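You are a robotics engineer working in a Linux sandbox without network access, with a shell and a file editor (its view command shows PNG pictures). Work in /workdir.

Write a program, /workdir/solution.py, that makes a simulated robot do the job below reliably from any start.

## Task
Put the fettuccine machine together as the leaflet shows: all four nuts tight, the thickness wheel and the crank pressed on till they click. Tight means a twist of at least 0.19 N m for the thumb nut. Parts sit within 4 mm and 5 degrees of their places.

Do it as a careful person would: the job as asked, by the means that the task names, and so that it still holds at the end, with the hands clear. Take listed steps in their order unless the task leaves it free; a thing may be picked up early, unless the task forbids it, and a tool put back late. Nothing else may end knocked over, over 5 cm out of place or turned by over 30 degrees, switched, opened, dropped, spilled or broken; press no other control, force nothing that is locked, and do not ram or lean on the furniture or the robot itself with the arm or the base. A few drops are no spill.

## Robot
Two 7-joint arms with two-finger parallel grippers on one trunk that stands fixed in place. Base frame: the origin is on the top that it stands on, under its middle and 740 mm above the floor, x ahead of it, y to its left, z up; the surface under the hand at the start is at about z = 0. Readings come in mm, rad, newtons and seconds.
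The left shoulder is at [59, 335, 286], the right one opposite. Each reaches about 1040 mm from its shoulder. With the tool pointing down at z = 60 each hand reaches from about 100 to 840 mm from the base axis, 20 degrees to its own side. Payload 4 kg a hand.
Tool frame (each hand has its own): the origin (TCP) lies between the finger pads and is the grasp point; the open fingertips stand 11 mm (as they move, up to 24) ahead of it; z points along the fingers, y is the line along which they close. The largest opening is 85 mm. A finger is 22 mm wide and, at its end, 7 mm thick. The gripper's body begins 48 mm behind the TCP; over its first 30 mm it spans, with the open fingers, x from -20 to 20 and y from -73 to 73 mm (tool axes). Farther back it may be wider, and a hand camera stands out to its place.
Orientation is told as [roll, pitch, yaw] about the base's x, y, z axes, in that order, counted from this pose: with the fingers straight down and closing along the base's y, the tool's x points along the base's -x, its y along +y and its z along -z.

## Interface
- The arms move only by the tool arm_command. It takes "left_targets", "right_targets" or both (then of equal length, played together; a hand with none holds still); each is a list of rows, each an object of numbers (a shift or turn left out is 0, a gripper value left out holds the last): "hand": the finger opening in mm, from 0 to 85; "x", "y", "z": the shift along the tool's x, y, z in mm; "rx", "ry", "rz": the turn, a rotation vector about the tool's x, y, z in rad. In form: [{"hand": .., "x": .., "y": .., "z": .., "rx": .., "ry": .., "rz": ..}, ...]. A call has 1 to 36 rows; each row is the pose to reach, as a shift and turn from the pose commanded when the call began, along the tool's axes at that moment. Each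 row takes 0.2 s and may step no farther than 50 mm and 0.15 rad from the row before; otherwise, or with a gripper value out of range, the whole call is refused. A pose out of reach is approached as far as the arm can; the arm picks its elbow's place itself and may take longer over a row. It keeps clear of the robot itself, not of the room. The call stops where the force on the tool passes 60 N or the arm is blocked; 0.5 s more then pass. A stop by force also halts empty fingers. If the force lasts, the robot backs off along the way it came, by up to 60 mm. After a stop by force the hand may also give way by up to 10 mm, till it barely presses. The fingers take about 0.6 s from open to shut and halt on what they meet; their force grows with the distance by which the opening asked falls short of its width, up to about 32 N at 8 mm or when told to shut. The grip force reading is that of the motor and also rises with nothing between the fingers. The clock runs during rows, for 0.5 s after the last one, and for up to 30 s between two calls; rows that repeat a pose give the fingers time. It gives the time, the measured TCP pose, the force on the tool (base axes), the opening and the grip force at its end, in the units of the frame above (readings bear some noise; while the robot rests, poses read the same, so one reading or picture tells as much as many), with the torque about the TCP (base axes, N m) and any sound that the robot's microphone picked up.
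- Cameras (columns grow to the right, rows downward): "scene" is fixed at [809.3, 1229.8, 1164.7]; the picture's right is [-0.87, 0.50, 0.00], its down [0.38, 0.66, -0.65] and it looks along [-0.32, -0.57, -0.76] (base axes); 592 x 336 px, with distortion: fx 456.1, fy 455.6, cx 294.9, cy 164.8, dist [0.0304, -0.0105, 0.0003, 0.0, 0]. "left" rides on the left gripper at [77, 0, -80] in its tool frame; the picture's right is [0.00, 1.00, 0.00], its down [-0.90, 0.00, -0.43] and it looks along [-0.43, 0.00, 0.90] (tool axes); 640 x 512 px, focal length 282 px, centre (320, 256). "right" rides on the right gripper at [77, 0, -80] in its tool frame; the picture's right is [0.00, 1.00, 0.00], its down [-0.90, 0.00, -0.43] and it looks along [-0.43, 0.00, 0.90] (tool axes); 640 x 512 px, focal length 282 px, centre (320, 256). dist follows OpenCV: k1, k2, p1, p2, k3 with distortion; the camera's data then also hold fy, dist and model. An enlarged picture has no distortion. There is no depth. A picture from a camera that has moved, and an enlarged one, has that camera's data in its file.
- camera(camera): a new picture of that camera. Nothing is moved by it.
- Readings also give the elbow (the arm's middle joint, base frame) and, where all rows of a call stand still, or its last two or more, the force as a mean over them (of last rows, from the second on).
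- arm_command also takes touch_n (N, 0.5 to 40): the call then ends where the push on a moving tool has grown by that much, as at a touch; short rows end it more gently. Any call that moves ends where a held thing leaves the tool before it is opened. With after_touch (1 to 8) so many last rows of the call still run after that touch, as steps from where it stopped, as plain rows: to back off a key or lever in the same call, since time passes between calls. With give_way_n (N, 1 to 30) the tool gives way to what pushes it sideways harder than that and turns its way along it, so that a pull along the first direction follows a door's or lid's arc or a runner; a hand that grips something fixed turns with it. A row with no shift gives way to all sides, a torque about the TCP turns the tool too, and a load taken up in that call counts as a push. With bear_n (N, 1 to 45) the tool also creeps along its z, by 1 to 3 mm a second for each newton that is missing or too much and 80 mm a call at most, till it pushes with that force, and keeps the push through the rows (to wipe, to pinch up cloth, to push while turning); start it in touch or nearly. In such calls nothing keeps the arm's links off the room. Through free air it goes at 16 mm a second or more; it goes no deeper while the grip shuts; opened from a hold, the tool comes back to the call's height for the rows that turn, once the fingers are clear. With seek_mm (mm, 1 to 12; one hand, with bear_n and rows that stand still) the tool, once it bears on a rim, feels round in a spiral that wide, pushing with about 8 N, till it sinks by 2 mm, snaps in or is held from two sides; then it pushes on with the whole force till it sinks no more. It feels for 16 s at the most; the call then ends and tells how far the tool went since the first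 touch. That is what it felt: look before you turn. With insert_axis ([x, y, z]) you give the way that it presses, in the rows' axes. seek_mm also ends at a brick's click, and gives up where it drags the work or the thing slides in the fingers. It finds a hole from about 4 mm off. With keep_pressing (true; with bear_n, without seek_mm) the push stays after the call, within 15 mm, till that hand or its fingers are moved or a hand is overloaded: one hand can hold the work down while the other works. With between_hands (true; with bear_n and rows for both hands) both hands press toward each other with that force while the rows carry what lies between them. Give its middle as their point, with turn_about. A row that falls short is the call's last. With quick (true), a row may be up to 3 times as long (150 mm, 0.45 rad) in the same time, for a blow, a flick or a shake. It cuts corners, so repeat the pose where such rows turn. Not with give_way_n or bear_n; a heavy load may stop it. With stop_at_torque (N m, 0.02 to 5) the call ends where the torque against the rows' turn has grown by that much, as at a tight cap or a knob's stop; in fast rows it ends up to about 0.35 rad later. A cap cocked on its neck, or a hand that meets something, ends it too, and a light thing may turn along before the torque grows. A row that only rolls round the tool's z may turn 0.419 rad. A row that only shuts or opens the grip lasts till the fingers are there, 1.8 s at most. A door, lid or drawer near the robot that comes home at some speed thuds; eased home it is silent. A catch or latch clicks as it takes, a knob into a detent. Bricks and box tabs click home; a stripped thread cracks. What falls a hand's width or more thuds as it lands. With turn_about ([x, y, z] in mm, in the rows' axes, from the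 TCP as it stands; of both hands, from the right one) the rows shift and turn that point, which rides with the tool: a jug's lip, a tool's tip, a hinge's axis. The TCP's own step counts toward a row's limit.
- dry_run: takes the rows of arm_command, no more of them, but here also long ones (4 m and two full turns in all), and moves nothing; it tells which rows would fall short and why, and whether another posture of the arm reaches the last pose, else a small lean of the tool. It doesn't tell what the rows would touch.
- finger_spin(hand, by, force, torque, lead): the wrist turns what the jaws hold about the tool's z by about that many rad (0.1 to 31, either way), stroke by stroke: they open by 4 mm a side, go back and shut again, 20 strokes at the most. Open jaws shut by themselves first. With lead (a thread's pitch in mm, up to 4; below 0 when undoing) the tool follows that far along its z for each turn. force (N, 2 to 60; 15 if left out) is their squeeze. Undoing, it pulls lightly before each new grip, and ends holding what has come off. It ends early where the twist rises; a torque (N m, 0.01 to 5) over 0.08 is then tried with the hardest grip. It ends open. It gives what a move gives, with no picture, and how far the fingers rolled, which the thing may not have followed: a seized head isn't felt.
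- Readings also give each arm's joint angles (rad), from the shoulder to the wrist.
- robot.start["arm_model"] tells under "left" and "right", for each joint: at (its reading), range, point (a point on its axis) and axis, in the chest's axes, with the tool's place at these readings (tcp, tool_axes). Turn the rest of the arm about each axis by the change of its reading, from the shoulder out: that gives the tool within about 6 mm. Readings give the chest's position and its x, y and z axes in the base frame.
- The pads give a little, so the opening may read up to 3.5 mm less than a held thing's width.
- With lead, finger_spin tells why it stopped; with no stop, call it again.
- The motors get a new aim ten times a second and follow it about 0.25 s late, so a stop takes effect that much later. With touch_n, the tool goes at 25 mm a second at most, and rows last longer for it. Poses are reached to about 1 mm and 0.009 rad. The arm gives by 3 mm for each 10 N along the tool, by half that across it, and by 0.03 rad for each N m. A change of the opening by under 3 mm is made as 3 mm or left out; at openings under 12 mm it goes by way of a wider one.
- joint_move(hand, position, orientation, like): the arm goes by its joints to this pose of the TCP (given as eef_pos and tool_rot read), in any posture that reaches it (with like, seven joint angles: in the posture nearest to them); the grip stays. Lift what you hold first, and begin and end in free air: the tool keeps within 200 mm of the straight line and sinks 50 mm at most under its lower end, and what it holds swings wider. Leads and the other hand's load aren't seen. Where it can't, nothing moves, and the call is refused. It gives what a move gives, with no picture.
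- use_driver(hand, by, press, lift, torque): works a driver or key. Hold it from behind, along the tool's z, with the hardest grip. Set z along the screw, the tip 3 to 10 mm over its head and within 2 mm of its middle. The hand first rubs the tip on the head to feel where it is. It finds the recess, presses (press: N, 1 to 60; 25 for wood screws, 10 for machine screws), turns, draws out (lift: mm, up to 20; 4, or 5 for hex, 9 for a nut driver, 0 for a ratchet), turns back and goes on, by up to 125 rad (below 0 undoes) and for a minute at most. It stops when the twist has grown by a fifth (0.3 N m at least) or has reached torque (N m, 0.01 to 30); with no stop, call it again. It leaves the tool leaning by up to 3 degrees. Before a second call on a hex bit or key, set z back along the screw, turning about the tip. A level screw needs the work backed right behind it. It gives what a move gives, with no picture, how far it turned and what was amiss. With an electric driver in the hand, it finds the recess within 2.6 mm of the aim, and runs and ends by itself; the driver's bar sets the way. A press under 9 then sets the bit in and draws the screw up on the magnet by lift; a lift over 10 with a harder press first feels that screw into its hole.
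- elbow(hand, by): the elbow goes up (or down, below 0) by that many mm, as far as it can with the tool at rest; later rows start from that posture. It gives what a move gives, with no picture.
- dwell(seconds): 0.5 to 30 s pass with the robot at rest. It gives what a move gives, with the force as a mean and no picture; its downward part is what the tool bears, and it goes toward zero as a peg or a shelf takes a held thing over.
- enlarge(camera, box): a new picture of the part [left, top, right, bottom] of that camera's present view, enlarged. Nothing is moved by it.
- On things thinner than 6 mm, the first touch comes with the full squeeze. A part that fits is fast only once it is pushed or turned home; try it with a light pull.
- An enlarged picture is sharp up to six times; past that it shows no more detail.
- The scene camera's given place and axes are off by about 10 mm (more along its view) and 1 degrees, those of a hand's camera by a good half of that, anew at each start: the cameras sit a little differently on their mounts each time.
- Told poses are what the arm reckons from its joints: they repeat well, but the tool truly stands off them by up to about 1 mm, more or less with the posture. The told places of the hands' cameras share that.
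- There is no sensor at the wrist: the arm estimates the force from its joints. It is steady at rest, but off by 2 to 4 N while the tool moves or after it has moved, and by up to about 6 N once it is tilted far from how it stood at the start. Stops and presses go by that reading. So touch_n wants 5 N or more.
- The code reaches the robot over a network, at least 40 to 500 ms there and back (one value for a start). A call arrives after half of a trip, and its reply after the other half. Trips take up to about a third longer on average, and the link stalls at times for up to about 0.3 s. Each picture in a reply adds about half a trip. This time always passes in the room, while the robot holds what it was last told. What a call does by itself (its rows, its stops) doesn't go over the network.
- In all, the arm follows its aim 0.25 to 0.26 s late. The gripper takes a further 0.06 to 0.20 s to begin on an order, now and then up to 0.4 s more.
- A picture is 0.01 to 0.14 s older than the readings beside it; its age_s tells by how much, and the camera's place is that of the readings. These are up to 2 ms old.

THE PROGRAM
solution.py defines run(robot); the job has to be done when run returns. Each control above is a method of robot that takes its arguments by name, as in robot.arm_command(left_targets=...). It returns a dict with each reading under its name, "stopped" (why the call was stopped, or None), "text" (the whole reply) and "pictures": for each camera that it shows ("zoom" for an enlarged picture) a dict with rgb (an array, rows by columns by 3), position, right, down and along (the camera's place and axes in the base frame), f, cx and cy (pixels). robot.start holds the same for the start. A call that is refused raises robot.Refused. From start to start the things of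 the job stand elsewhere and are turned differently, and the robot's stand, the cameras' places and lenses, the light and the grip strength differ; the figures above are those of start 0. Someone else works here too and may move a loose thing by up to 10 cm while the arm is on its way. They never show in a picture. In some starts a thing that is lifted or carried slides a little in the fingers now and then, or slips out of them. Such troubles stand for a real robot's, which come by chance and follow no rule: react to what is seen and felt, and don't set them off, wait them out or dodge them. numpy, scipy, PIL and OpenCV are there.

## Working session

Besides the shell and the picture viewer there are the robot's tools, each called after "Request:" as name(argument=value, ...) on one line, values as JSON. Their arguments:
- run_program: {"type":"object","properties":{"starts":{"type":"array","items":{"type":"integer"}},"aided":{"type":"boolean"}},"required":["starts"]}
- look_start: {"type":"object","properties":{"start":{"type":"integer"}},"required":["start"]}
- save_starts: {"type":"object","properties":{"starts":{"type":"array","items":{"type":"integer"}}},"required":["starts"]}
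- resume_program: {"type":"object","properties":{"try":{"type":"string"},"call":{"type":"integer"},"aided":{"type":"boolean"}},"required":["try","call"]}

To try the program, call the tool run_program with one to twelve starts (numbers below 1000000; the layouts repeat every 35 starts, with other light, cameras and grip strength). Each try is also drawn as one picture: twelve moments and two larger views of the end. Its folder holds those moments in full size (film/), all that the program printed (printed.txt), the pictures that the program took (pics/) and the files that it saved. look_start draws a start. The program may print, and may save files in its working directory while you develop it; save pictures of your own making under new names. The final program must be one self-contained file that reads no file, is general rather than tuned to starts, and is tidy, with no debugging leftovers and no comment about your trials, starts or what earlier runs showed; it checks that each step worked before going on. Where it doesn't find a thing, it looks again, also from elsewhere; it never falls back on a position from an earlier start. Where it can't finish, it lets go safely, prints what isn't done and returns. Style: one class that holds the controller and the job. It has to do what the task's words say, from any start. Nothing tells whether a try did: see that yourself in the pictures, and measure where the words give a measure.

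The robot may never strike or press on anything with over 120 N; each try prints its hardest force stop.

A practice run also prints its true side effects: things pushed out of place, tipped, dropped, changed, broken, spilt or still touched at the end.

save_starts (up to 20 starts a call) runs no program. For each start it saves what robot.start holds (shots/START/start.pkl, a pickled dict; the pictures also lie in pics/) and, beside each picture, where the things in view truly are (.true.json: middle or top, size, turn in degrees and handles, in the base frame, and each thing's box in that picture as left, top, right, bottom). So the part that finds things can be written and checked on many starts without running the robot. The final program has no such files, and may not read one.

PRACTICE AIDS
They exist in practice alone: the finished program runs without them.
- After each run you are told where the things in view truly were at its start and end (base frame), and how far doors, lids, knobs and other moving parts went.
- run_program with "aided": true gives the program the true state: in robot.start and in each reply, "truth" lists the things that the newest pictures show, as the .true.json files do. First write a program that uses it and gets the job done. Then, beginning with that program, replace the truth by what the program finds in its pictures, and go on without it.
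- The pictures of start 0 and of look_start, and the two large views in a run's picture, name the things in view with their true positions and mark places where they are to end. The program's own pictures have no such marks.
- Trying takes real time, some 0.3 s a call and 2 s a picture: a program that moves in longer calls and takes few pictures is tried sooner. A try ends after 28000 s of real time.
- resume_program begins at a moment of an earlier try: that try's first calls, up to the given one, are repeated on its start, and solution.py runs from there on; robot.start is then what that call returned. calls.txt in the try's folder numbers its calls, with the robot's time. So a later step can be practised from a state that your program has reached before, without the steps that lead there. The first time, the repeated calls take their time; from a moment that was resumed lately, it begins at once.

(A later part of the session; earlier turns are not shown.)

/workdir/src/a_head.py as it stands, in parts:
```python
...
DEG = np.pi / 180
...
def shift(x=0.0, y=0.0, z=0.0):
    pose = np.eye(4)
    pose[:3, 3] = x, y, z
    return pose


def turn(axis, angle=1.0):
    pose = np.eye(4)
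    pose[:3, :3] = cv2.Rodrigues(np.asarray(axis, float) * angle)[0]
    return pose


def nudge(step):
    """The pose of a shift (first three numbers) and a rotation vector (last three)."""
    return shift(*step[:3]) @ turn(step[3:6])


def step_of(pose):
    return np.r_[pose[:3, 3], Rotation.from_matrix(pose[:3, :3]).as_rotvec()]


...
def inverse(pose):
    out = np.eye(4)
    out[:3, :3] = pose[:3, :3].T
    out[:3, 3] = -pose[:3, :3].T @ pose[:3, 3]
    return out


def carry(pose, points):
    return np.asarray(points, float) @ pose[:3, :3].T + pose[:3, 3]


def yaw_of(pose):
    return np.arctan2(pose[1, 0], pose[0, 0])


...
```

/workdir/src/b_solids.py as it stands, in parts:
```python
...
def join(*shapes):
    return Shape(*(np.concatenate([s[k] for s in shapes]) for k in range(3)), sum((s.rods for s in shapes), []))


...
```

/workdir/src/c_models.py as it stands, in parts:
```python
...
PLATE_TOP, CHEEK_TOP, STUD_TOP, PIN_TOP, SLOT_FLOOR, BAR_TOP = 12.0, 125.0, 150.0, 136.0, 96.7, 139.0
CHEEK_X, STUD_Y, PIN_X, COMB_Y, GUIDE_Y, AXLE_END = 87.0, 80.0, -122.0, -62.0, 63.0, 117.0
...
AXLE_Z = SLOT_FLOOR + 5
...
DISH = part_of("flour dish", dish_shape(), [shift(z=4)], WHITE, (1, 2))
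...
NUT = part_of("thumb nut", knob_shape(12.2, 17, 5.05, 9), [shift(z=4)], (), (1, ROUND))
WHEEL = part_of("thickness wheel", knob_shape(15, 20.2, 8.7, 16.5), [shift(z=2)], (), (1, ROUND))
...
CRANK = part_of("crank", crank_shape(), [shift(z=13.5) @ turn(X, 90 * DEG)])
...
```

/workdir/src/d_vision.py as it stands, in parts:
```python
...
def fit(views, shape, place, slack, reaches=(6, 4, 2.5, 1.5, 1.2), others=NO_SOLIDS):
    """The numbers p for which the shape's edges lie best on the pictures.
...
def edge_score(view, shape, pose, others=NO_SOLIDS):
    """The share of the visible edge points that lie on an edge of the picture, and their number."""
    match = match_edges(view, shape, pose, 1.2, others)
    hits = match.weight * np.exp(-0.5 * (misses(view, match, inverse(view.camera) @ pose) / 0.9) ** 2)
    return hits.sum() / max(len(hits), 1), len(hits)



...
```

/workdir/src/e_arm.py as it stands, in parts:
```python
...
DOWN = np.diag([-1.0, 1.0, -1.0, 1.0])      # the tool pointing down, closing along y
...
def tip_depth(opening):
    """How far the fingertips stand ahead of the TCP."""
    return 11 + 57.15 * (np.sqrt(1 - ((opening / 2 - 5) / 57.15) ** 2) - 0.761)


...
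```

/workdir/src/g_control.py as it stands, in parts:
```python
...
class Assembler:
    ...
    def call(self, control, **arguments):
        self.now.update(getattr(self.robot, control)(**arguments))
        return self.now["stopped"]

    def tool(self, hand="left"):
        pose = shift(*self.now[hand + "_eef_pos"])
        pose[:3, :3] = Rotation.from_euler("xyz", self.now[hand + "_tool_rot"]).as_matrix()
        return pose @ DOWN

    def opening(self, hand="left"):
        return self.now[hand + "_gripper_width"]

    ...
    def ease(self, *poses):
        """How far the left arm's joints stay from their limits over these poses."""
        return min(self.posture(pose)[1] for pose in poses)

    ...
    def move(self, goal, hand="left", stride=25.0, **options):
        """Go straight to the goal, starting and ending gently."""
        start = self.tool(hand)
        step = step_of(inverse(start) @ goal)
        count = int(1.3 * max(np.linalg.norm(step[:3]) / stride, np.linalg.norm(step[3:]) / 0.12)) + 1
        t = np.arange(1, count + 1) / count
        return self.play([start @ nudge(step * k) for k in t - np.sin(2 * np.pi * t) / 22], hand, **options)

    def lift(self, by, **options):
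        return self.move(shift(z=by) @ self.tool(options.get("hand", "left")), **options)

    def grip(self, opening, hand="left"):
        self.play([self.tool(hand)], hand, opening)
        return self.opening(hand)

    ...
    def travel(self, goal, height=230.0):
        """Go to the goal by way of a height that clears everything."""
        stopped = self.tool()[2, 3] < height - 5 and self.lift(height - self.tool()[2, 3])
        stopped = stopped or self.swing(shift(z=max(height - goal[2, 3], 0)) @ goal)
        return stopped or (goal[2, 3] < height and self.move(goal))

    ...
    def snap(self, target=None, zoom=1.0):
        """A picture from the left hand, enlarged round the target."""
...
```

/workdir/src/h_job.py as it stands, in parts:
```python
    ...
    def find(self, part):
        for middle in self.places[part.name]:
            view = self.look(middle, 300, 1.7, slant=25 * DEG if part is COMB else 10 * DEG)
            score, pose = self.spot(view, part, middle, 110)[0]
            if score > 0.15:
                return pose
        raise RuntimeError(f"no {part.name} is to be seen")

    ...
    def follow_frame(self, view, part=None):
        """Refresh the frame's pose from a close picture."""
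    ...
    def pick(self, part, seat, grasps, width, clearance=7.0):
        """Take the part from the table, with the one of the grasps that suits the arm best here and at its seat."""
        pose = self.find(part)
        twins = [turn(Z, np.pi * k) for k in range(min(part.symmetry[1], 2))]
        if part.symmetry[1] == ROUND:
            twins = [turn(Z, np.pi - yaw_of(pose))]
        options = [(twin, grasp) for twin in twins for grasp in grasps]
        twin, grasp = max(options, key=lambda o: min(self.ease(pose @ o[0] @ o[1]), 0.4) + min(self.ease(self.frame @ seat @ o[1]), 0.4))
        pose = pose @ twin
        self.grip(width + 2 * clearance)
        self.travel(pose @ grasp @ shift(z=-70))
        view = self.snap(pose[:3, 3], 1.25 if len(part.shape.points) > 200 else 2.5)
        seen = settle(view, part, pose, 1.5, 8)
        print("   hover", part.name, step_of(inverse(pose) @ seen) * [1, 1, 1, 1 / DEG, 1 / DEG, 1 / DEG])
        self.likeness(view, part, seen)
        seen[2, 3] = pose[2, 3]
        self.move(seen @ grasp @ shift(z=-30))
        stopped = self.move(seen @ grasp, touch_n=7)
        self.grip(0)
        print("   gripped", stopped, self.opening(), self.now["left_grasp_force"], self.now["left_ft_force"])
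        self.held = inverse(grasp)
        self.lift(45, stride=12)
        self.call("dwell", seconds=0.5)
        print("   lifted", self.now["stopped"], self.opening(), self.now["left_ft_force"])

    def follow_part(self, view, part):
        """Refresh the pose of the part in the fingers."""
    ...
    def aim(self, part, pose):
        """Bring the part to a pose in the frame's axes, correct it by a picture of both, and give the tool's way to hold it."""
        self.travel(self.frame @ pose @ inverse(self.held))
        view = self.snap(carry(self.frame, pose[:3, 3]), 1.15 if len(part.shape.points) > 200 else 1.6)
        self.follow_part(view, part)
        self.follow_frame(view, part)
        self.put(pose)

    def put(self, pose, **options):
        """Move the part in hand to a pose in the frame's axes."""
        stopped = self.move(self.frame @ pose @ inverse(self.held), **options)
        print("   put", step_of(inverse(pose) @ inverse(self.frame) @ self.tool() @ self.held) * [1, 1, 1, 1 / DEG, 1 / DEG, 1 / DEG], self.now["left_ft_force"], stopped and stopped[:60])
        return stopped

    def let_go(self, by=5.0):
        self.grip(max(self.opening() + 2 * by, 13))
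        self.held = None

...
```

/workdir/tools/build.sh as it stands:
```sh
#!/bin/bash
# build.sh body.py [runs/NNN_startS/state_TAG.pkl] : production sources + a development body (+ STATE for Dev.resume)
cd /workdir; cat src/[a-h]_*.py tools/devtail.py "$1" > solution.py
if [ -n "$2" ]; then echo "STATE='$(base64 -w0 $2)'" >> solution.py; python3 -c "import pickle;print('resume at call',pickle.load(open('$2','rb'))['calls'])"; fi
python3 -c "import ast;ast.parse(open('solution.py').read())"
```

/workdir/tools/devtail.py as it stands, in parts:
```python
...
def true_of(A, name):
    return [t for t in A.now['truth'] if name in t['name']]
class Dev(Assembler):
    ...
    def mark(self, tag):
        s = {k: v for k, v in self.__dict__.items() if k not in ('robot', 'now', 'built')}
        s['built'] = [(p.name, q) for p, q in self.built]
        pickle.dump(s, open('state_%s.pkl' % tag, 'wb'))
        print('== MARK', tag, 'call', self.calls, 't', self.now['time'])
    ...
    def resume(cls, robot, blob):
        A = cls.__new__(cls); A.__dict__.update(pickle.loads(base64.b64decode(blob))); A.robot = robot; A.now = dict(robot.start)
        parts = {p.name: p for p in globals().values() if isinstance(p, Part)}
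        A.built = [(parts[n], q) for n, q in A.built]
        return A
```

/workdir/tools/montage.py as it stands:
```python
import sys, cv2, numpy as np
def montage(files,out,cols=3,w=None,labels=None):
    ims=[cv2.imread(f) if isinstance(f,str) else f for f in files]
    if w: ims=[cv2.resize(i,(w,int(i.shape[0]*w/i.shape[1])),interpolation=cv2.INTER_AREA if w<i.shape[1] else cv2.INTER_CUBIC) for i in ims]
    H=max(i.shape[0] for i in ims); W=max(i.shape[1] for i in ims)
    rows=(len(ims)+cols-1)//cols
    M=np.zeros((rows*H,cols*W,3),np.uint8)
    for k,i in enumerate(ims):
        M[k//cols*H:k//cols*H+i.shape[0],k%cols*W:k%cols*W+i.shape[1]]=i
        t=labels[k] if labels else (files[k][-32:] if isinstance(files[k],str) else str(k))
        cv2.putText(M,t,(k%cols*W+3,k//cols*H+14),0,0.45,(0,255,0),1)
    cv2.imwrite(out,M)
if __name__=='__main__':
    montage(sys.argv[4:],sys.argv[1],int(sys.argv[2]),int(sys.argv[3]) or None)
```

View /workdir/tmp/m.png

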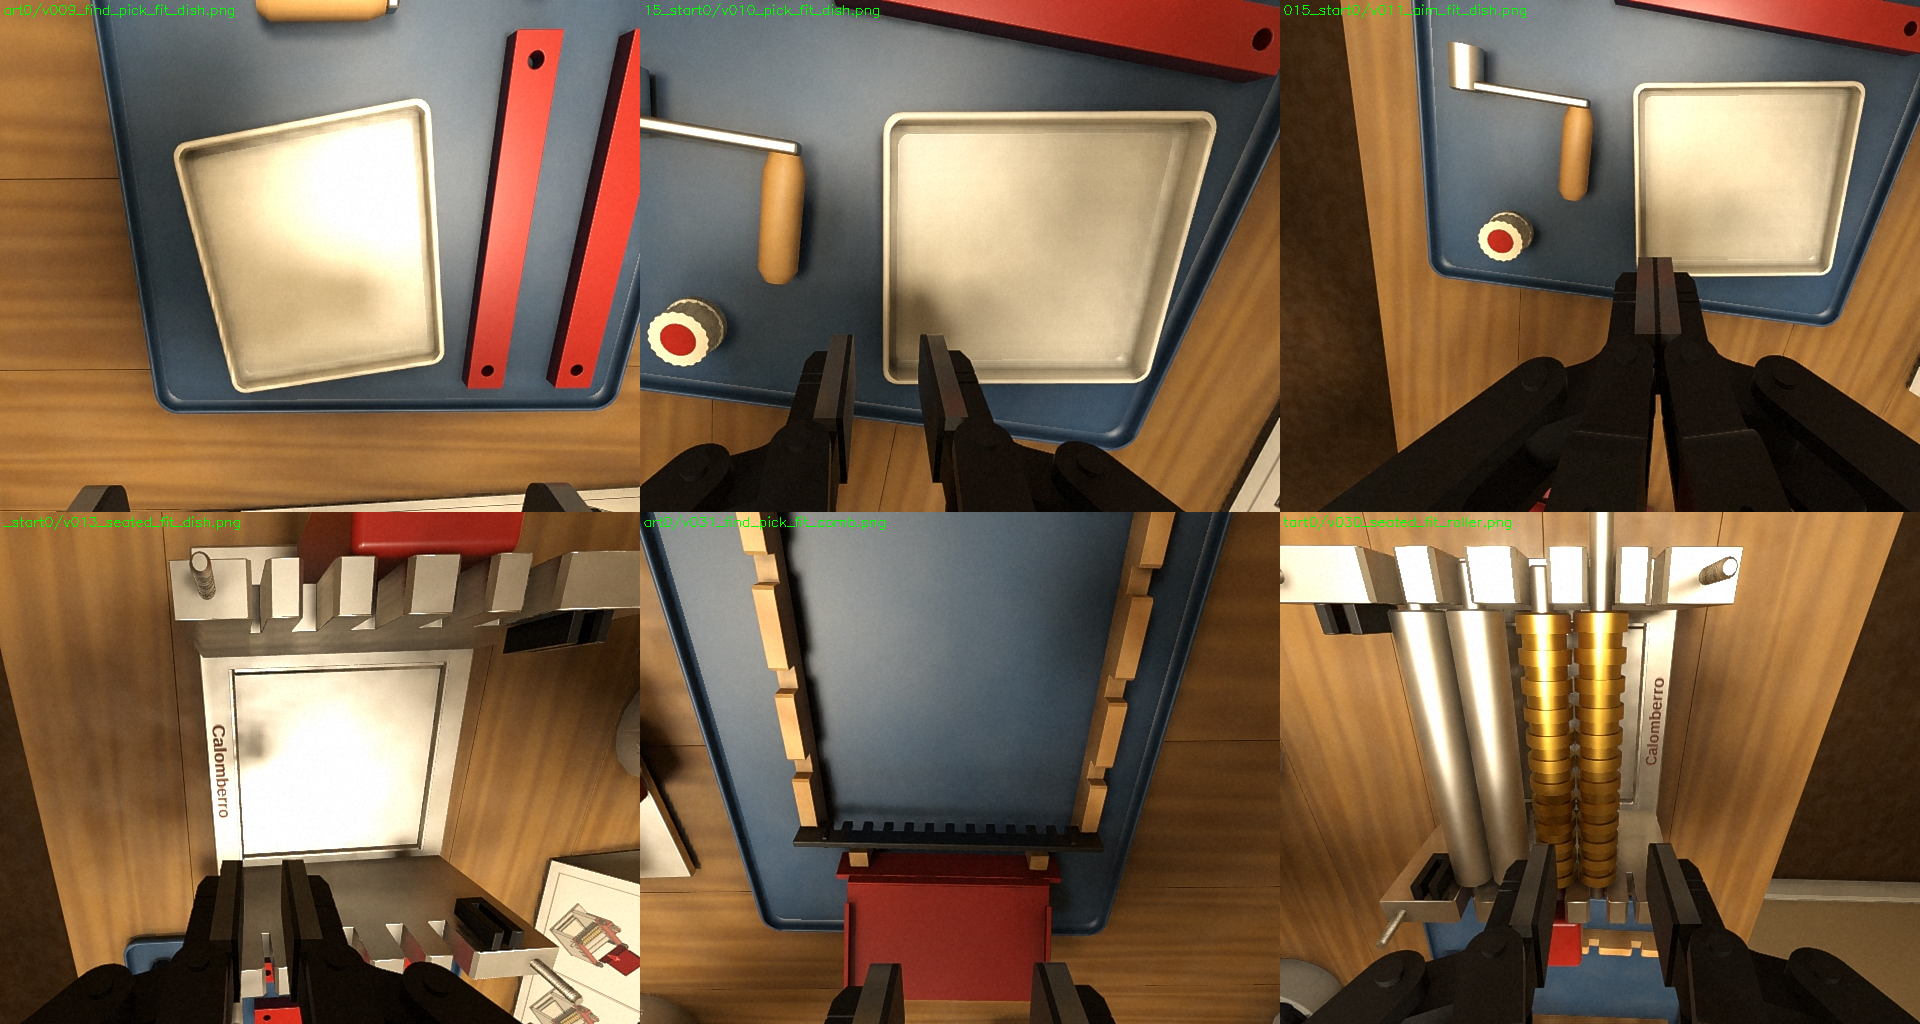

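```bash
cd /workdir
cat > tmp/body.py <<'E'
def run(robot):
    A=Dev.resume(robot,STATE)
    seat = shift(z=PLATE_TOP)
    def rep(tag):
        A.call('dwell',seconds=0.6)
        print(tag, A.tool()[:3,3], 'w',A.opening(), A.now['left_grasp_force'], A.now['left_ft_force'], A.now['left_wrist_torque'], A.now['stopped'])
    grasp = shift(0, -68.65, 4) @ DOWN @ shift(x=-9) @ turn(Y, 7 * DEG) @ shift(z=-tip_depth(3))
    pose=A.find(DISH)
    pose=max([pose,pose@turn(Z,np.pi)],key=lambda p:A.ease(p@grasp))
    A.grip(21); A.travel(pose@grasp@shift(z=-30)); rep('above')
    print(A.move(pose@grasp,touch_n=7)); rep('down')
    A.grip(0); rep('gripped')
    A.held=inverse(grasp)
    for by in (10,15,20,30,50,50):
        A.lift(by,stride=12); rep('lift')
        v=A.snap((A.tool()@A.held)[:3,3],1.0)
        best=[]
        for a in (0,4,8,12,16,20,-4,-8,-12,-16,-20):
            h=shift(z=20)@turn(X,a*DEG)@shift(z=-20)@A.held
            p=fit([v],DISH.shape,lambda p,_:(v.camera,v.tool@nudge(p)@h),[2,1,3,.05,.05,.01],(8,5,3,2,1.5))
            best.append((edge_score(v,DISH.shape,v.tool@nudge(p)@h)[0],a,step_of(inverse(A.held)@nudge(p)@h)*[1,1,1,1/DEG,1/DEG,1/DEG]))
        print('  ',max(best,key=lambda b:b[0]), [t for t in A.now['truth'] if 'dish' in t['name']])
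E
tools/build.sh tmp/body.py runs/015_start0/state_faced.pkl
```

```text
resume at call 43
```

Request:
resume_program(try="015_start0", call=43, aided=true)

```text
start 0: the program ran to its end; ended at 161 s after 37 calls; force stops 0; side effects: none; picture: runs/016_start0/film.png
truly, at the start (base frame, mm): pasta machine frame middle [342.0, 351.0, 75.0], turned 159.0 degrees; long grooved roller middle [377.0, 39.0, 24.0], turned 174.0 degrees; short grooved roller middle [471.0, 24.0, 24.0], turned 173.0 degrees; smooth roller middle [424.0, 26.0, 24.0], turned 173.0 degrees; smooth roller middle [330.0, 29.0, 24.0], turned 173.0 degrees; scraper comb middle [290.0, 31.0, 32.0], turned 88.0 degrees; feed chute middle [229.0, 33.0, 51.0], turned 88.0 degrees; flour dish middle [293.0, 703.0, 13.0], turned 99.0 degrees; bearing bar middle [307.0, 545.0, 11.0], turned 90.0 degrees; bearing bar middle [307.0, 600.0, 11.0], turned 90.0 degrees; thumb nut middle [430.0, 545.0, 13.0], turned 90.0 degrees; thumb nut middle [430.0, 600.0, 13.0], turned 90.0 degrees; thumb nut middle [482.0, 545.0, 13.0], turned 90.0 degrees; thumb nut middle [482.0, 600.0, 13.0], turned 90.0 degrees; thickness wheel middle [457.0, 767.0, 14.0], turned 90.0 degrees; hand crank middle [448.0, 690.0, 14.0], turned 180.0 degrees
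truly, at the end (base frame, mm): pasta machine frame middle [336.0, 338.0, 75.0], turned 92.0 degrees; long grooved roller middle [377.0, 39.0, 24.0], turned 174.0 degrees; short grooved roller middle [471.0, 24.0, 24.0], turned 173.0 degrees; smooth roller middle [424.0, 26.0, 24.0], turned 173.0 degrees; smooth roller middle [330.0, 29.0, 24.0], turned 173.0 degrees; scraper comb middle [290.0, 31.0, 32.0], turned 88.0 degrees; feed chute middle [229.0, 33.0, 51.0], turned 88.0 degrees; flour dish middle [310.0, 707.0, 13.0], turned 98.0 degrees; bearing bar middle [307.0, 545.0, 11.0], turned 90.0 degrees; bearing bar middle [307.0, 600.0, 11.0], turned 90.0 degrees; thumb nut middle [430.0, 545.0, 13.0], turned 90.0 degrees; thumb nut middle [430.0, 600.0, 13.0], turned 90.0 degrees; thumb nut middle [482.0, 545.0, 13.0], turned 90.0 degrees; thumb nut middle [482.0, 600.0, 13.0], turned 90.0 degrees; thickness wheel middle [457.0, 767.0, 14.0], turned 90.0 degrees; hand crank middle [448.0, 690.0, 14.0], turned 180.0 degrees
2 703.5   3.8] 99.1 edges 0.94 n 384 colour 0.98 []
      like flour dish [267.9 684.2   4. ] -180.0 edges 0.24 n 434 colour 0.84 []
      like flour dish [295.9 685.5   4.2] 2.5 edges 0.25 n 384 colour 0.97 []
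      like flour dish [286.7 683.5   4.1] 178.7 edges 0.20 n 384 colour 0.93 []
above [358.  729.5  62.1] w 21.1 0.1 [0.1, 0.4, 0.9] [0.02, -0.26, -0.14] None
None
down [359.4 726.2  32.9] w 21.6 0.6 [0.4, -1.4, 2.5] [0.2, 0.18, 0.05] None
gripped [359.2 726.5  33. ] w 2.8 27.2 [0.1, -0.4, 2.4] [0.25, 0.3, 0.0] None
lift [359.3 726.3  42.1] w 2.8 27.4 [0.2, 0.5, -0.2] [-0.03, 0.05, -0.13] None
   <v010>
   (0.9299803551333411, 0, array([ 0.09,  0.25,  0.11, -0.29, -0.41, -0.11])) [{'name': 'flour dish', 'centre': [294.0, 702.0, 22.0], 'size': [130.0, 140.0, 18.0], 'yaw': 99.0, 'tilt': 0, 'foot_top_z': [12.0, 31.0]}]
lift [359.5 726.3  56.6] w 2.8 27.0 [0.2, 0.3, -1.1] [-0.01, -0.06, -0.23] None
   <v011>
   (0.9180903014424379, 0, array([ 0.37, -0.07, -0.21, -0.38, -0.12, -0.12])) [{'name': 'flour dish', 'centre': [295.0, 703.0, 36.0], 'size': [130.0, 140.0, 18.0], 'yaw': 99.0, 'tilt': 1, 'foot_top_z': [26.0, 46.0]}]
lift [359.5 726.   76.7] w 2.8 26.9 [0.8, -0.4, -1.3] [0.08, 0.03, -0.22] None
   <v012>
   (0.9213072049544623, 0, array([ 0.43,  0.1 ,  0.03, -0.43, -0.31, -0.12])) [{'name': 'flour dish', 'centre': [295.0, 702.0, 56.0], 'size': [130.0, 140.0, 18.0], 'yaw': 99.0, 'tilt': 1, 'foot_top_z': [46.0, 66.0]}]
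   [69] STOP arm_command stopped in row 4 (left hand): the held thing left the tool; the commanded pose is now the measured one
lift [359.6 726.  107. ] w 0.0 26.2 [-0.1, 0.0, 0.5] [0.18, -0.01, -0.31] None
   <v013>
   (0.24606205858228017, -20, array([ 1.11, -3.21, 19.92, 15.83,  0.24, -1.49])) [{'name': 'flour dish', 'centre': [310.0, 707.0, 13.0], 'size': [130.0, 140.0, 18.0], 'yaw': 98.0, 'tilt': 0, 'foot_top_z': [4.0, 22.0]}]
lift [359.6 726.1 156.9] w 0.0 25.8 [0.8, 1.7, 0.3] [-0.22, 0.1, -0.37] None
   <v014>
   (0.25400121764016065, -20, array([ 1.34, -2.78, 20.13, 16.46,  0.84, -1.81])) [{'name': 'flour dish', 'centre': [310.0, 707.0, 13.0], 'size': [130.0, 140.0, 18.0], 'yaw': 98.0, 'tilt': 0, 'foot_top_z': [4.0, 22.0]}]
lift [359.4 725.9 206.7] w 0.0 25.5 [-0.7, -0.6, -0.2] [0.14, -0.28, -0.08] None
   <v015>
   (0.28686350837274793, -20, array([ 1.62, -3.63, 18.95, 15.07,  0.27, -1.41])) [{'name': 'flour dish', 'centre': [310.0, 707.0, 13.0], 'size': [130.0, 140.0, 18.0], 'yaw': 98.0, 'tilt': 0, 'foot_top_z': [4.0, 22.0]}]
```

```bash
cd /workdir
cat > tmp/body.py <<'E'
def run(robot):
    A=Dev.resume(robot,STATE)
    def rep(tag):
        print(tag, carry(inverse(A.frame),A.tool()[:3,3]), 'w',A.opening(), A.now['left_grasp_force'], A.now['left_ft_force'], A.now['left_wrist_torque'], A.now['stopped'], 't',A.now['time'])
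    def txt():
        print('  TEXT', ' | '.join(l for l in A.now['text'].split('\n') if not l.startswith(('left_','right_','chest','time')))[:600])
    seat = shift(-CHEEK_X,-STUD_Y,BAR_TOP)
    grasps=[shift(z=5)@turn(Z,a*DEG)@DOWN@shift(z=-tip_depth(24)) for a in (-45,45,-135,135)]
    A.pick(NUT,seat,grasps,24.4,6)
    A.aim(NUT,shift(z=22)@seat)
    A.put(seat,touch_n=6); rep('touch'); txt()
    A.call('arm_command',left_targets=[{}]*2,bear_n=6); rep('bear'); txt()
    for k in range(4):
        A.call('finger_spin',hand='left',by=20,force=15,torque=0.3,lead=1.0); rep('spin'); txt()
        print([t for t in A.now['truth'] if 'nut' in t['name']][:1])
        if 'twist' in (A.now['stopped'] or '') : break
    A.lift(50); A.snap(carry(A.frame,seat[:3,3]),2)
    print([t for t in A.now['truth'] if 'nut' in t['name']])
E
tools/build.sh tmp/body.py runs/015_start0/state_bar1.pkl
```

```text
resume at call 254
```

Request:
resume_program(try="015_start0", call=254, aided=true)

```text
start 0: the program ran to its end; ended at 672 s after 30 calls; force stops 0; side effects: none; picture: runs/017_start0/film.png
truly, at the start (base frame, mm): pasta machine frame middle [342.0, 351.0, 75.0], turned 159.0 degrees; long grooved roller middle [377.0, 39.0, 24.0], turned 174.0 degrees; short grooved roller middle [471.0, 24.0, 24.0], turned 173.0 degrees; smooth roller middle [424.0, 26.0, 24.0], turned 173.0 degrees; smooth roller middle [330.0, 29.0, 24.0], turned 173.0 degrees; scraper comb middle [290.0, 31.0, 32.0], turned 88.0 degrees; feed chute middle [229.0, 33.0, 51.0], turned 88.0 degrees; flour dish middle [293.0, 703.0, 13.0], turned 99.0 degrees; bearing bar middle [307.0, 545.0, 11.0], turned 90.0 degrees; bearing bar middle [307.0, 600.0, 11.0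], turned 90.0 degrees; thumb nut middle [430.0, 545.0, 13.0], turned 90.0 degrees; thumb nut middle [430.0, 600.0, 13.0], turned 90.0 degrees; thumb nut middle [482.0, 545.0, 13.0], turned 90.0 degrees; thumb nut middle [482.0, 600.0, 13.0], turned 90.0 degrees; thickness wheel middle [457.0, 767.0, 14.0], turned 90.0 degrees; hand crank middle [448.0, 690.0, 14.0], turned 180.0 degrees
truly, at the end (base frame, mm): pasta machine frame middle [336.0, 337.0, 75.0], turned 91.0 degrees; long grooved roller middle [377.0, 369.0, 102.0], turned -179.0 degrees; short grooved roller middle [351.0, 358.0, 102.0], turned -178.0 degrees; smooth roller middle [295.0, 356.0, 102.0], turned -178.0 degrees; smooth roller middle [321.0, 358.0, 102.0], turned -179.0 degrees; scraper comb middle [290.0, 31.0, 32.0], turned 88.0 degrees; feed chute middle [229.0, 33.0, 51.0], turned 88.0 degrees; flour dish middle [336.0, 359.0, 21.0], turned 91.0 degrees; bearing bar middle [334.0, 445.0, 132.0], turned -89.0 degrees; bearing bar middle [339.0, 271.0, 132.0], turned 91.0 degrees; thumb nut middle [430.0, 545.0, 13.0], turned 90.0 degrees; thumb nut middle [418.0, 273.0, 147.0], turned -24.0 degrees; thumb nut middle [482.0, 545.0, 13.0], turned 90.0 degrees; thumb nut middle [482.0, 600.0, 13.0], turned 90.0 degrees; thickness wheel middle [457.0, 767.0, 14.0], turned 90.0 degrees; hand crank middle [448.0, 690.0, 14.0], turned 180.0 degrees
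0.0] None
   [277] STOP arm_command stopped in row 2 (left hand): the force on the tool changed by as much as was asked; the commanded pose now lies on the row's line, as far along as th
   put [ 0.02  0.54  6.   -0.04  0.25  0.08] [-1.7, 1.6, 0.0] stopped in row 2 (left hand): the force on the tool changed 
touch [-87.08 -79.27 174.55] w 23.9 31.5 [-1.7, 1.6, 0.0] [-0.1, -0.47, 0.07] stopped in row 2 (left hand): the force on the tool changed by as much as was asked; the commanded pose now lies on the row's line, as far along as the tool got t 482.5
  TEXT left joints allow a turn about the tool's z of: [2.269, -6.283] | stopped in row 2 (left hand): the force on the tool changed by as much as was asked; the commanded pose now lies on the row's line, as far along as the tool got
bear [-87.08 -79.27 174.45] w 23.9 32.1 [-3.7, 1.9, 6.7] [-0.1, -0.45, 0.07] None t 483.5
  TEXT left joints allow a turn about the tool's z of: [2.269, -6.283]
spin [-87.28 -79.16 171.55] w 37.7 0.0 [-0.8, -0.5, -0.1] [0.09, -0.18, 0.07] None t 546.3
  TEXT fingers rolled: 14.486 | strokes: 6
[{'name': 'thumb nut', 'centre': [430.0, 545.0, 13.0], 'size': [25.0, 25.0, 17.0], 'yaw': 90.0, 'tilt': 0, 'foot_top_z': [4.0, 21.0]}]
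spin [-87.68 -79.25 168.95] w 37.7 0.1 [-1.5, -0.4, -1.8] [0.16, -0.27, -0.11] None t 618.2
  TEXT fingers rolled: 15.708 | strokes: 6
[{'name': 'thumb nut', 'centre': [430.0, 545.0, 13.0], 'size': [25.0, 25.0, 17.0], 'yaw': 90.0, 'tilt': 0, 'foot_top_z': [4.0, 21.0]}]
   [281] STOP finger_spin the twist at the wrist rose to the torque asked for
spin [-87.49 -79.35 168.45] w 37.7 0.0 [-1.1, -0.2, -0.9] [0.17, -0.31, -0.04] the twist at the wrist rose to the torque asked for t 669.4
  TEXT fingers rolled: 7.854 | strokes: 5 | stopped: the twist at the wrist rose to the torque asked for
[{'name': 'thumb nut', 'centre': [430.0, 545.0, 13.0], 'size': [25.0, 25.0, 17.0], 'yaw': 90.0, 'tilt': 0, 'foot_top_z': [4.0, 21.0]}]
   <v046>
[{'name': 'thumb nut', 'centre': [430.0, 545.0, 13.0], 'size': [25.0, 25.0, 17.0], 'yaw': 90.0, 'tilt': 0, 'foot_top_z': [4.0, 21.0]}, {'name': 'thumb nut', 'centre': [418.0, 273.0, 147.0], 'size': [25.0, 25.0, 17.0], 'yaw': -24.0, 'tilt': 0, 'foot_top_z': [139.0, 156.0]}, {'name': 'thumb nut', 'centre': [482.0, 545.0, 13.0], 'size': [25.0, 25.0, 17.0], 'yaw': 90.0, 'tilt': 0, 'foot_top_z': [4.0, 21.0]}, {'name': 'thumb nut', 'centre': [482.0, 600.0, 13.0], 'size': [25.0, 25.0, 17.0], 'yaw': 90.0, 'tilt': 0, 'foot_top_z': [4.0, 21.0]}]
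```

```bash
cd /workdir; tail -8 runs/017_start0/calls.txt
cat > tmp/body.py <<'E'
def run(robot):
    A=Dev.resume(robot,STATE)
    def rep(tag):
        n=[t for t in A.now['truth'] if 'nut' in t['name'] and t['centre'][2]>100]
        f=[t for t in A.now['truth'] if 'frame' in t['name']]
        print(tag, 'yaw %.1f'%(yaw_of(A.tool())/DEG), 'w',A.opening(), A.now['left_wrist_torque'][2], n and n[0]['yaw'], f and f[0]['yaw'], (A.now['stopped'] or '')[:40])
    print(A.now['text'][-300:])
    A.call('dwell',seconds=1); rep('open')
    A.grip(0); A.call('dwell',seconds=1); rep('shut')
    for k in range(14):
        A.call('arm_command',left_targets=[{'rz':0.02+0.01*k}]*3); rep('turn')
    A.grip(40); rep('open')
E
tools/build.sh tmp/body.py runs/015_start0/state_bar1.pkl
```

```text
277 482.5 s arm_command
278 483.5 s arm_command
279 546.3 s finger_spin
280 618.2 s finger_spin
281 669.4 s finger_spin
282 670.5 s arm_command
283 671.6 s dwell
284 671.7 s enlarge
resume at call 254
```

Request:
resume_program(try="017_start0", call=281, aided=true)

```text
start 0: the program ran to its end; ended at 692 s after 18 calls; force stops 0; side effects: none; picture: runs/018_start0/film.png
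truly, at the start (base frame, mm): pasta machine frame middle [342.0, 351.0, 75.0], turned 159.0 degrees; long grooved roller middle [377.0, 39.0, 24.0], turned 174.0 degrees; short grooved roller middle [471.0, 24.0, 24.0], turned 173.0 degrees; smooth roller middle [424.0, 26.0, 24.0], turned 173.0 degrees; smooth roller middle [330.0, 29.0, 24.0], turned 173.0 degrees; scraper comb middle [290.0, 31.0, 32.0], turned 88.0 degrees; feed chute middle [229.0, 33.0, 51.0], turned 88.0 degrees; flour dish middle [293.0, 703.0, 13.0], turned 99.0 degrees; bearing bar middle [307.0, 545.0, 11.0], turned 90.0 degrees; bearing bar middle [307.0, 600.0, 11.0], turned 90.0 degrees; thumb nut middle [430.0, 545.0, 13.0], turned 90.0 degrees; thumb nut middle [430.0, 600.0, 13.0], turned 90.0 degrees; thumb nut middle [482.0, 545.0, 13.0], turned 90.0 degrees; thumb nut middle [482.0, 600.0, 13.0], turned 90.0 degrees; thickness wheel middle [457.0, 767.0, 14.0], turned 90.0 degrees; hand crank middle [448.0, 690.0, 14.0], turned 180.0 degrees
truly, at the end (base frame, mm): pasta machine frame middle [336.0, 337.0, 75.0], turned 91.0 degrees; long grooved roller middle [377.0, 369.0, 102.0], turned -179.0 degrees; short grooved roller middle [351.0, 358.0, 102.0], turned -178.0 degrees; smooth roller middle [295.0, 356.0, 102.0], turned -178.0 degrees; smooth roller middle [321.0, 358.0, 102.0], turned -178.0 degrees; scraper comb middle [290.0, 31.0, 32.0], turned 88.0 degrees; feed chute middle [229.0, 33.0, 51.0], turned 88.0 degrees; flour dish middle [336.0, 359.0, 21.0], turned 91.0 degrees; bearing bar middle [334.0, 445.0, 132.0], turned -89.0 degrees; bearing bar middle [339.0, 271.0, 132.0], turned 91.0 degrees; thumb nut middle [430.0, 545.0, 13.0], turned 90.0 degrees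; thumb nut middle [418.0, 273.0, 147.0], turned -32.0 degrees; thumb nut middle [482.0, 545.0, 13.0], turned 90.0 degrees; thumb nut middle [482.0, 600.0, 13.0], turned 90.0 degrees; thickness wheel middle [457.0, 767.0, 14.0], turned 90.0 degrees; hand crank middle [448.0, 690.0, 14.0], turned 180.0 degrees

right_joint angles: [0.038, -0.103, 0.009, 1.723, -0.002, 1.525, 1.538]
right_elbow: [16.9, -337.1, 704.1]
chest position: [0.1, -0.1, 285.9]
chest axes: [[1.0, 0.0, 0.0], [0.0, 1.0, 0.0], [0.0, 0.0, 1.0]]
fingers rolled: 7.854
strokes: 5
stopped: the twist at the wrist rose to the torque asked for
open yaw -98.7 w 37.7 -0.04 -24.0 91.0 
shut yaw -98.7 w 23.9 -0.05 -24.0 91.0 
turn yaw -99.4 w 23.9 0.11 -25.0 91.0 
turn yaw -101.4 w 24.4 0.07 -25.0 91.0 
turn yaw -103.4 w 24.4 0.1 -26.0 91.0 
turn yaw -106.2 w 24.4 0.2 -28.0 91.0 
turn yaw -109.8 w 24.4 0.37 -30.0 91.0 
turn yaw -113.9 w 24.8 0.22 -30.0 91.0 
turn yaw -118.6 w 24.8 0.13 -31.0 91.0 
turn yaw -123.9 w 24.8 0.05 -31.0 91.0 
turn yaw -129.6 w 24.8 0.09 -31.0 91.0 
turn yaw -135.9 w 23.9 0.14 -31.0 91.0 
turn yaw -142.6 w 24.8 0.25 -31.0 91.0 
turn yaw -149.9 w 24.8 0.19 -32.0 91.0 
turn yaw -158.2 w 24.8 0.16 -32.0 91.0 
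turn yaw -166.7 w 23.9 0.16 -32.0 91.0 
open yaw -167.1 w 40.5 0.04 -32.0 91.0
```

```bash
cd /workdir; cat > tmp/body.py <<'E'
def run(robot):
    A=Dev.resume(robot,STATE)
    def rep(tag):
        n=[t for t in A.now['truth'] if 'nut' in t['name'] and t['centre'][2]>100]
        print('(%.0f %.2f %d)'%(yaw_of(A.tool())/DEG, A.now['left_wrist_torque'][2], n[0]['yaw']), end=' ')
    def step(a):
        A.call('arm_command',left_targets=[{'rz':a}]*3); rep('')
    print('free'); [step(-0.03) for _ in range(3)]; [step(0.03) for _ in range(4)]
    A.grip(0); print('\nundo'); [step(-0.05) for _ in range(10)]
    print('\nredo'); [step(0.03) for _ in range(24)]
    A.grip(38); print('\nopen'); rep('')
    A.call('finger_spin',hand='left',by=3,force=30,torque=0.8,lead=1.0); print(A.now['text'][-120:]); step(0.0)
E
tools/build.sh tmp/body.py runs/015_start0/state_bar1.pkl
```

```text
resume at call 254
```

Request:
resume_program(try="017_start0", call=281, aided=true)

```text
start 0: the program ran to its end; ended at 740 s after 45 calls; force stops 0; side effects: none; picture: runs/019_start0/film.png
truly, at the start (base frame, mm): pasta machine frame middle [342.0, 351.0, 75.0], turned 159.0 degrees; long grooved roller middle [377.0, 39.0, 24.0], turned 174.0 degrees; short grooved roller middle [471.0, 24.0, 24.0], turned 173.0 degrees; smooth roller middle [424.0, 26.0, 24.0], turned 173.0 degrees; smooth roller middle [330.0, 29.0, 24.0], turned 173.0 degrees; scraper comb middle [290.0, 31.0, 32.0], turned 88.0 degrees; feed chute middle [229.0, 33.0, 51.0], turned 88.0 degrees; flour dish middle [293.0, 703.0, 13.0], turned 99.0 degrees; bearing bar middle [307.0, 545.0, 11.0], turned 90.0 degrees; bearing bar middle [307.0, 600.0, 11.0], turned 90.0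 degrees; thumb nut middle [430.0, 545.0, 13.0], turned 90.0 degrees; thumb nut middle [430.0, 600.0, 13.0], turned 90.0 degrees; thumb nut middle [482.0, 545.0, 13.0], turned 90.0 degrees; thumb nut middle [482.0, 600.0, 13.0], turned 90.0 degrees; thickness wheel middle [457.0, 767.0, 14.0], turned 90.0 degrees; hand crank middle [448.0, 690.0, 14.0], turned 180.0 degrees
truly, at the end (base frame, mm): pasta machine frame middle [336.0, 337.0, 75.0], turned 91.0 degrees; long grooved roller middle [377.0, 369.0, 102.0], turned -179.0 degrees; short grooved roller middle [351.0, 358.0, 102.0], turned -178.0 degrees; smooth roller middle [295.0, 356.0, 102.0], turned -178.0 degrees; smooth roller middle [321.0, 358.0, 102.0], turned -178.0 degrees; scraper comb middle [290.0, 31.0, 32.0], turned 88.0 degrees; feed chute middle [229.0, 33.0, 51.0], turned 88.0 degrees; flour dish middle [336.0, 359.0, 21.0], turned 91.0 degrees; bearing bar middle [334.0, 445.0, 132.0], turned -89.0 degrees; bearing bar middle [339.0, 271.0, 132.0], turned 91.0 degrees; thumb nut middle [430.0, 545.0, 13.0], turned 90.0 degrees; thumb nut middle [418.0, 273.0, 147.0], turned -32.0 degrees; thumb nut middle [482.0, 545.0, 13.0], turned 90.0 degrees; thumb nut middle [482.0, 600.0, 13.0], turned 90.0 degrees; thickness wheel middle [457.0, 767.0, 14.0], turned 90.0 degrees; hand crank middle [448.0, 690.0, 14.0], turned 180.0 degrees
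free
(-97 -0.04 -24) (-95 -0.12 -24) (-94 0.02 -24) (-95 0.07 -24) (-97 0.04 -24) (-99 -0.02 -24) (-101 0.13 -24) 
undo
(-98 -0.15 -24) (-95 -0.25 -21) (-92 -0.09 -18) (-90 -0.26 -16) (-86 -0.13 -13) (-84 -0.09 -10) (-81 -0.04 -7) (-78 -0.04 -4) (-75 0.14 -2) (-72 -0.09 1) 
redo
(-74 -0.11 0) (-75 0.15 -2) (-77 0.05 -4) (-79 0.01 -5) (-80 -0.01 -7) (-82 0.05 -8) (-84 0.30 -10) (-85 0.11 -11) (-87 0.21 -12) (-89 0.04 -14) (-90 0.02 -15) (-92 0.32 -17) (-94 0.19 -19) (-96 0.37 -19) (-98 0.31 -21) (-99 0.32 -22) (-101 0.31 -24) (-102 0.09 -25) (-104 0.27 -26) (-106 0.02 -27) (-107 0.28 -29) (-109 0.10 -30) (-111 0.01 -30) (-113 0.37 -31) 
open
(-113 0.07 -31) ion: [0.1, -0.1, 285.9]
chest axes: [[1.0, 0.0, 0.0], [0.0, 1.0, 0.0], [0.0, 0.0, 1.0]]
fingers rolled: 3.002
strokes: 3
(-165 0.01 -32)
```

```bash
cd /workdir
cat > tmp/body.py <<'E'
def run(robot):
    A=Dev.resume(robot,STATE)
    def tr(n):
        t=true_of(A,n)
        return t and carry(inverse(A.frame),t[0]['centre']).round(0)
    seat = shift(PIN_X,0,CHEEK_TOP)
    grasps=[shift(z=7)@turn(Z,a*DEG)@DOWN@shift(z=-tip_depth(30)) for a in (0,180)]
    A.pick(WHEEL,seat,grasps,30,7)
    A.aim(WHEEL,shift(z=22)@seat)
    A.put(seat,touch_n=6)
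    f0=np.array(A.now['left_ft_force'])
    for k in range(12):
        A.call('arm_command',left_targets=[{'z':1.0}]*3)
        print('(z %.1f F %.1f)'%((A.tool()@A.held)[2,3], A.now['left_ft_force'][2]), tr('wheel'))
        if 'click' in A.now['text'] or A.now['left_ft_force'][2]>38: break
    A.let_go(); A.lift(60); A.snap(carry(A.frame,seat[:3,3]),2); print(true_of(A,'wheel'))
    A.mark('wheel')
    seat=shift(AXLE_END,-41,AXLE_Z)@turn(X,90*DEG)
    grasps=[shift(4.8,0,0)@turn(X,-90*DEG)@shift(z=-4.2)@turn(Y,15*DEG)@turn(Z,a*DEG)@DOWN@shift(z=-tip_depth(19)) for a in (0,180)]
    A.pick(CRANK,seat,grasps,19,7)
    A.aim(CRANK,shift(14,0,70)@seat)
    A.put(shift(10,0,0)@seat,touch_n=8)
    v=A.snap(carry(A.frame,seat[:3,3]),1.6); A.follow_part(v,CRANK); A.follow_frame(v,CRANK)
    A.put(shift(4,0,0)@seat,touch_n=8)
    A.mark('crank_aimed')
    A.put(shift(-15,0,0)@seat,touch_n=6)
    d=A.tool()[:3,:3].T@-A.frame[:3,0]
    for k in range(12):
        A.call('arm_command',left_targets=[dict(zip('xyz',d.tolist()))]*3)
        print(carry(inverse(A.frame),(A.tool()@A.held)[:3,3]), A.frame[:3,:3].T@A.now['left_ft_force'], tr('crank'), tr('frame'))
        if 'click' in A.now['text'] : break
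    A.snap(carry(A.frame,seat[:3,3]),1.6)
    A.let_go(); A.move(A.tool()@shift(z=-60)); A.snap(carry(A.frame,seat[:3,3]),1.3); print(true_of(A,'crank'))
E
tools/build.sh tmp/body.py runs/015_start0/state_bar1.pkl
```

```text
resume at call 254
```

Request:
resume_program(try="017_start0", call=284, aided=true)

```text
start 0: the program ran to its end; ended at 795 s after 83 calls; force stops 0; side effects: none; picture: runs/020_start0/film.png
truly, at the start (base frame, mm): pasta machine frame middle [342.0, 351.0, 75.0], turned 159.0 degrees; long grooved roller middle [377.0, 39.0, 24.0], turned 174.0 degrees; short grooved roller middle [471.0, 24.0, 24.0], turned 173.0 degrees; smooth roller middle [424.0, 26.0, 24.0], turned 173.0 degrees; smooth roller middle [330.0, 29.0, 24.0], turned 173.0 degrees; scraper comb middle [290.0, 31.0, 32.0], turned 88.0 degrees; feed chute middle [229.0, 33.0, 51.0], turned 88.0 degrees; flour dish middle [293.0, 703.0, 13.0], turned 99.0 degrees; bearing bar middle [307.0, 545.0, 11.0], turned 90.0 degrees; bearing bar middle [307.0, 600.0, 11.0], turned 90.0 degrees; thumb nut middle [430.0, 545.0, 13.0], turned 90.0 degrees; thumb nut middle [430.0, 600.0, 13.0], turned 90.0 degrees; thumb nut middle [482.0, 545.0, 13.0], turned 90.0 degrees; thumb nut middle [482.0, 600.0, 13.0], turned 90.0 degrees; thickness wheel middle [457.0, 767.0, 14.0], turned 90.0 degrees; hand crank middle [448.0, 690.0, 14.0], turned 180.0 degrees
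truly, at the end (base frame, mm): pasta machine frame middle [337.0, 336.0, 75.0], turned 91.0 degrees; long grooved roller middle [377.0, 368.0, 102.0], turned -179.0 degrees; short grooved roller middle [351.0, 357.0, 102.0], turned -179.0 degrees; smooth roller middle [296.0, 355.0, 102.0], turned -179.0 degrees; smooth roller middle [321.0, 357.0, 102.0], turned -179.0 degrees; scraper comb middle [290.0, 31.0, 32.0], turned 88.0 degrees; feed chute middle [229.0, 33.0, 51.0], turned 88.0 degrees; flour dish middle [337.0, 358.0, 21.0], turned 91.0 degrees; bearing bar middle [336.0, 444.0, 132.0], turned -89.0 degrees; bearing bar middle [339.0, 269.0, 132.0], turned 91.0 degrees; thumb nut middle [430.0, 545.0, 13.0], turned 90.0 degrees; thumb nut middle [418.0, 271.0, 147.0], turned -25.0 degrees; thumb nut middle [482.0, 545.0, 13.0], turned 90.0 degrees; thumb nut middle [482.0, 600.0, 13.0], turned 90.0 degrees; thickness wheel middle [401.0, 773.0, 14.0], turned 93.0 degrees; hand crank middle [448.0, 690.0, 14.0], turned -179.0 degrees
 like crank [483.1 649.1  13.3] 90.4 edges 0.76 n 198 colour 1.00 []
   [305] STOP arm_command stopped in row 2 (left hand): the force on the tool changed by as much as was asked; the commanded pose now lies on the row's line, as far along as th
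   gripped stopped in row 2 (left hand): the force on the tool changed by as much as was asked; the commanded pose now lies on the row's line, as far along as the tool got 0.0 25.8 [-0.2, 2.1, 5.4]
   lifted None 0.0 [-1.9, 0.6, -0.9]
   <v049>
   in hand [ 0.05 -0.02  0.39  0.19  0.27  0.  ]
      like crank [373.9 491.2 170.7] 91.8 edges 0.08 n 28 colour 1.00 []
   frame moved [ 0.09  0.89 -0.23 -0.22] score 0.68 n 123
   put [ 0.38  0.42  0.04 -0.18 -0.   -0.17] [0.4, 0.5, -0.6] None
   put [-1.11 -0.38 -0.63 -0.07 -0.03 -0.17] [-0.5, 0.7, -0.4] None
   <v050>
   in hand [ 0.09 -0.    0.1   0.04  0.09 -0.01]
      like crank [372.9 485.6 101.2] 91.3 edges 0.02 n 26 colour 1.00 []
   frame moved [-0.51 -0.75 -0.01  0.08] score 0.57 n 34
   put [ 0.81 -0.35  0.   -0.11 -0.09 -0.14] [-1.6, 2.2, 1.4] None
== MARK crank_aimed call 318 t 773.7
   [319] STOP arm_command stopped in row 1 (left hand): the force on the tool changed by as much as was asked; the commanded pose now lies on the row's line, as far along as th
   put [19.81 -0.31  0.2   0.06  0.21  0.14] [-2.4, 2.2, 0.6] stopped in row 1 (left hand): the force on the tool changed 
[121.76 -41.3  101.46] [4.17 2.7  0.7 ] [ 329. -120.   14.] [-21.   1.  75.]
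[121.71 -41.22 101.44] [5.75 2.06 0.7 ] [ 329. -120.   14.] [-21.   1.  75.]
[121.69 -41.23 101.39] [7.86 2.41 0.7 ] [ 329. -120.   14.] [-21.   1.  75.]
[121.69 -41.23 101.39] [7.96 2.51 0.8 ] [ 329. -120.   14.] [-21.   1.  75.]
[121.61 -41.23 101.48] [10.17  2.85  0.7 ] [ 329. -120.   14.] [-21.   1.  75.]
[121.65 -41.25 101.46] [11.27  2.83  1.5 ] [ 329. -120.   14.] [-21.   1.  75.]
[121.6  -41.59 101.82] [13.29  3.68  1.4 ] [ 329. -120.   14.] [-21.   1.  75.]
[121.58 -41.59 101.74] [14.18  2.95  0.8 ] [ 329. -120.   14.] [-21.   1.  75.]
[121.52 -41.59 101.81] [16.3  4.   1. ] [ 329. -120.   14.] [-21.   1.  75.]
[121.52 -41.59 101.81] [16.3  4.   1. ] [ 329. -120.   14.] [-21.   1.  75.]
[120.14 -42.6  101.49] [17.15  1.98  0.9 ] [ 329. -120.   14.] [-22.  -0.  75.]
[119.65 -43.05 101.58] [18.76  2.14  0.  ] [ 329. -120.   14.] [-22.  -0.  75.]
   <v051>
   <v052>
[{'name': 'hand crank', 'centre': [448.0, 690.0, 14.0], 'size': [89.0, 19.0, 84.0], 'yaw': -179.0, 'tilt': 90, 'foot_top_z': [4.0, 23.0]}]
```

```bash
cd /workdir; head -34 runs/020_start0/printed.txt | cut -c1-170; python3 tools/montage.py tmp/m.png 3 600 runs/020_start0/v04[3489]*.png runs/020_start0/v047*.png runs/020_start0/v050*.png
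```

```text
   <v043>
      like thickness wheel [456.1 767.6   1.7] 0.0 edges 0.83 n 187 colour 1.00 []
      like thickness wheel [497.1 793.1   2. ] 0.0 edges 0.24 n 202 colour 1.00 []
      like thickness wheel [479.6 659.8   2. ] -0.0 edges 0.25 n 203 colour 1.00 []
      like thickness wheel [414.4 718.3   2. ] 0.0 edges 0.22 n 202 colour 1.00 []
   <v044>
   hover thickness wheel [-1.94 -0.66 -0.12  0.    0.    0.  ]
      like thickness wheel [458.1 768.3   1.6] -180.0 edges 0.70 n 199 colour 1.00 []
   gripped None 0.0 25.2 [-1.0, 1.4, -0.6]
   lifted None 0.0 [-2.1, 0.9, -1.4]
   <v045>
   in hand [-0.06  0.02 -0.01 -0.03 -0.23  0.  ]
      like thickness wheel [340.4 236.9 147. ] 91.6 edges 0.09 n 97 colour 1.00 []
   frame moved [-0.2  -0.02 -0.46 -0.03] score 0.66 n 299
   put [-0.73  0.04 -0.    0.25  0.23  0.06] [-0.7, 0.6, -0.7] None
   [277] STOP arm_command stopped in row 2 (left hand): the force on the tool changed by as much as was asked; the commanded pose now lies on the row's line, as far along
   put [ 0.77  0.92  4.4   0.08 -0.29  0.06] [-2.3, 1.3, 1.8] stopped in row 2 (left hand): the force on the tool changed 
(z 129.1 F 3.9) [412. -76.  14.]
(z 129.1 F 6.1) [412. -76.  14.]
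(z 129.1 F 8.6) [412. -76.  14.]
(z 129.1 F 11.2) [412. -76.  14.]
(z 129.0 F 13.8) [412. -76.  14.]
(z 129.0 F 16.3) [412. -76.  14.]
(z 129.0 F 18.9) [412. -76.  14.]
(z 129.0 F 21.4) [412. -76.  14.]
(z 129.0 F 24.0) [412. -76.  14.]
(z 129.0 F 26.6) [412. -76.  14.]
(z 129.0 F 29.1) [412. -76.  14.]
(z 129.0 F 31.5) [412. -76.  14.]
   <v046>
[{'name': 'thickness wheel', 'centre': [401.0, 773.0, 14.0], 'size': [31.0, 31.0, 20.0], 'yaw': 93.0, 'tilt': 0, 'foot_top_z': [4.0, 24.0]}]
== MARK wheel call 293 t 729.8
   <v047>
      like crank [483.  648.7  13.4] 89.9 edges 0.71 n 231 colour 1.00 []
```

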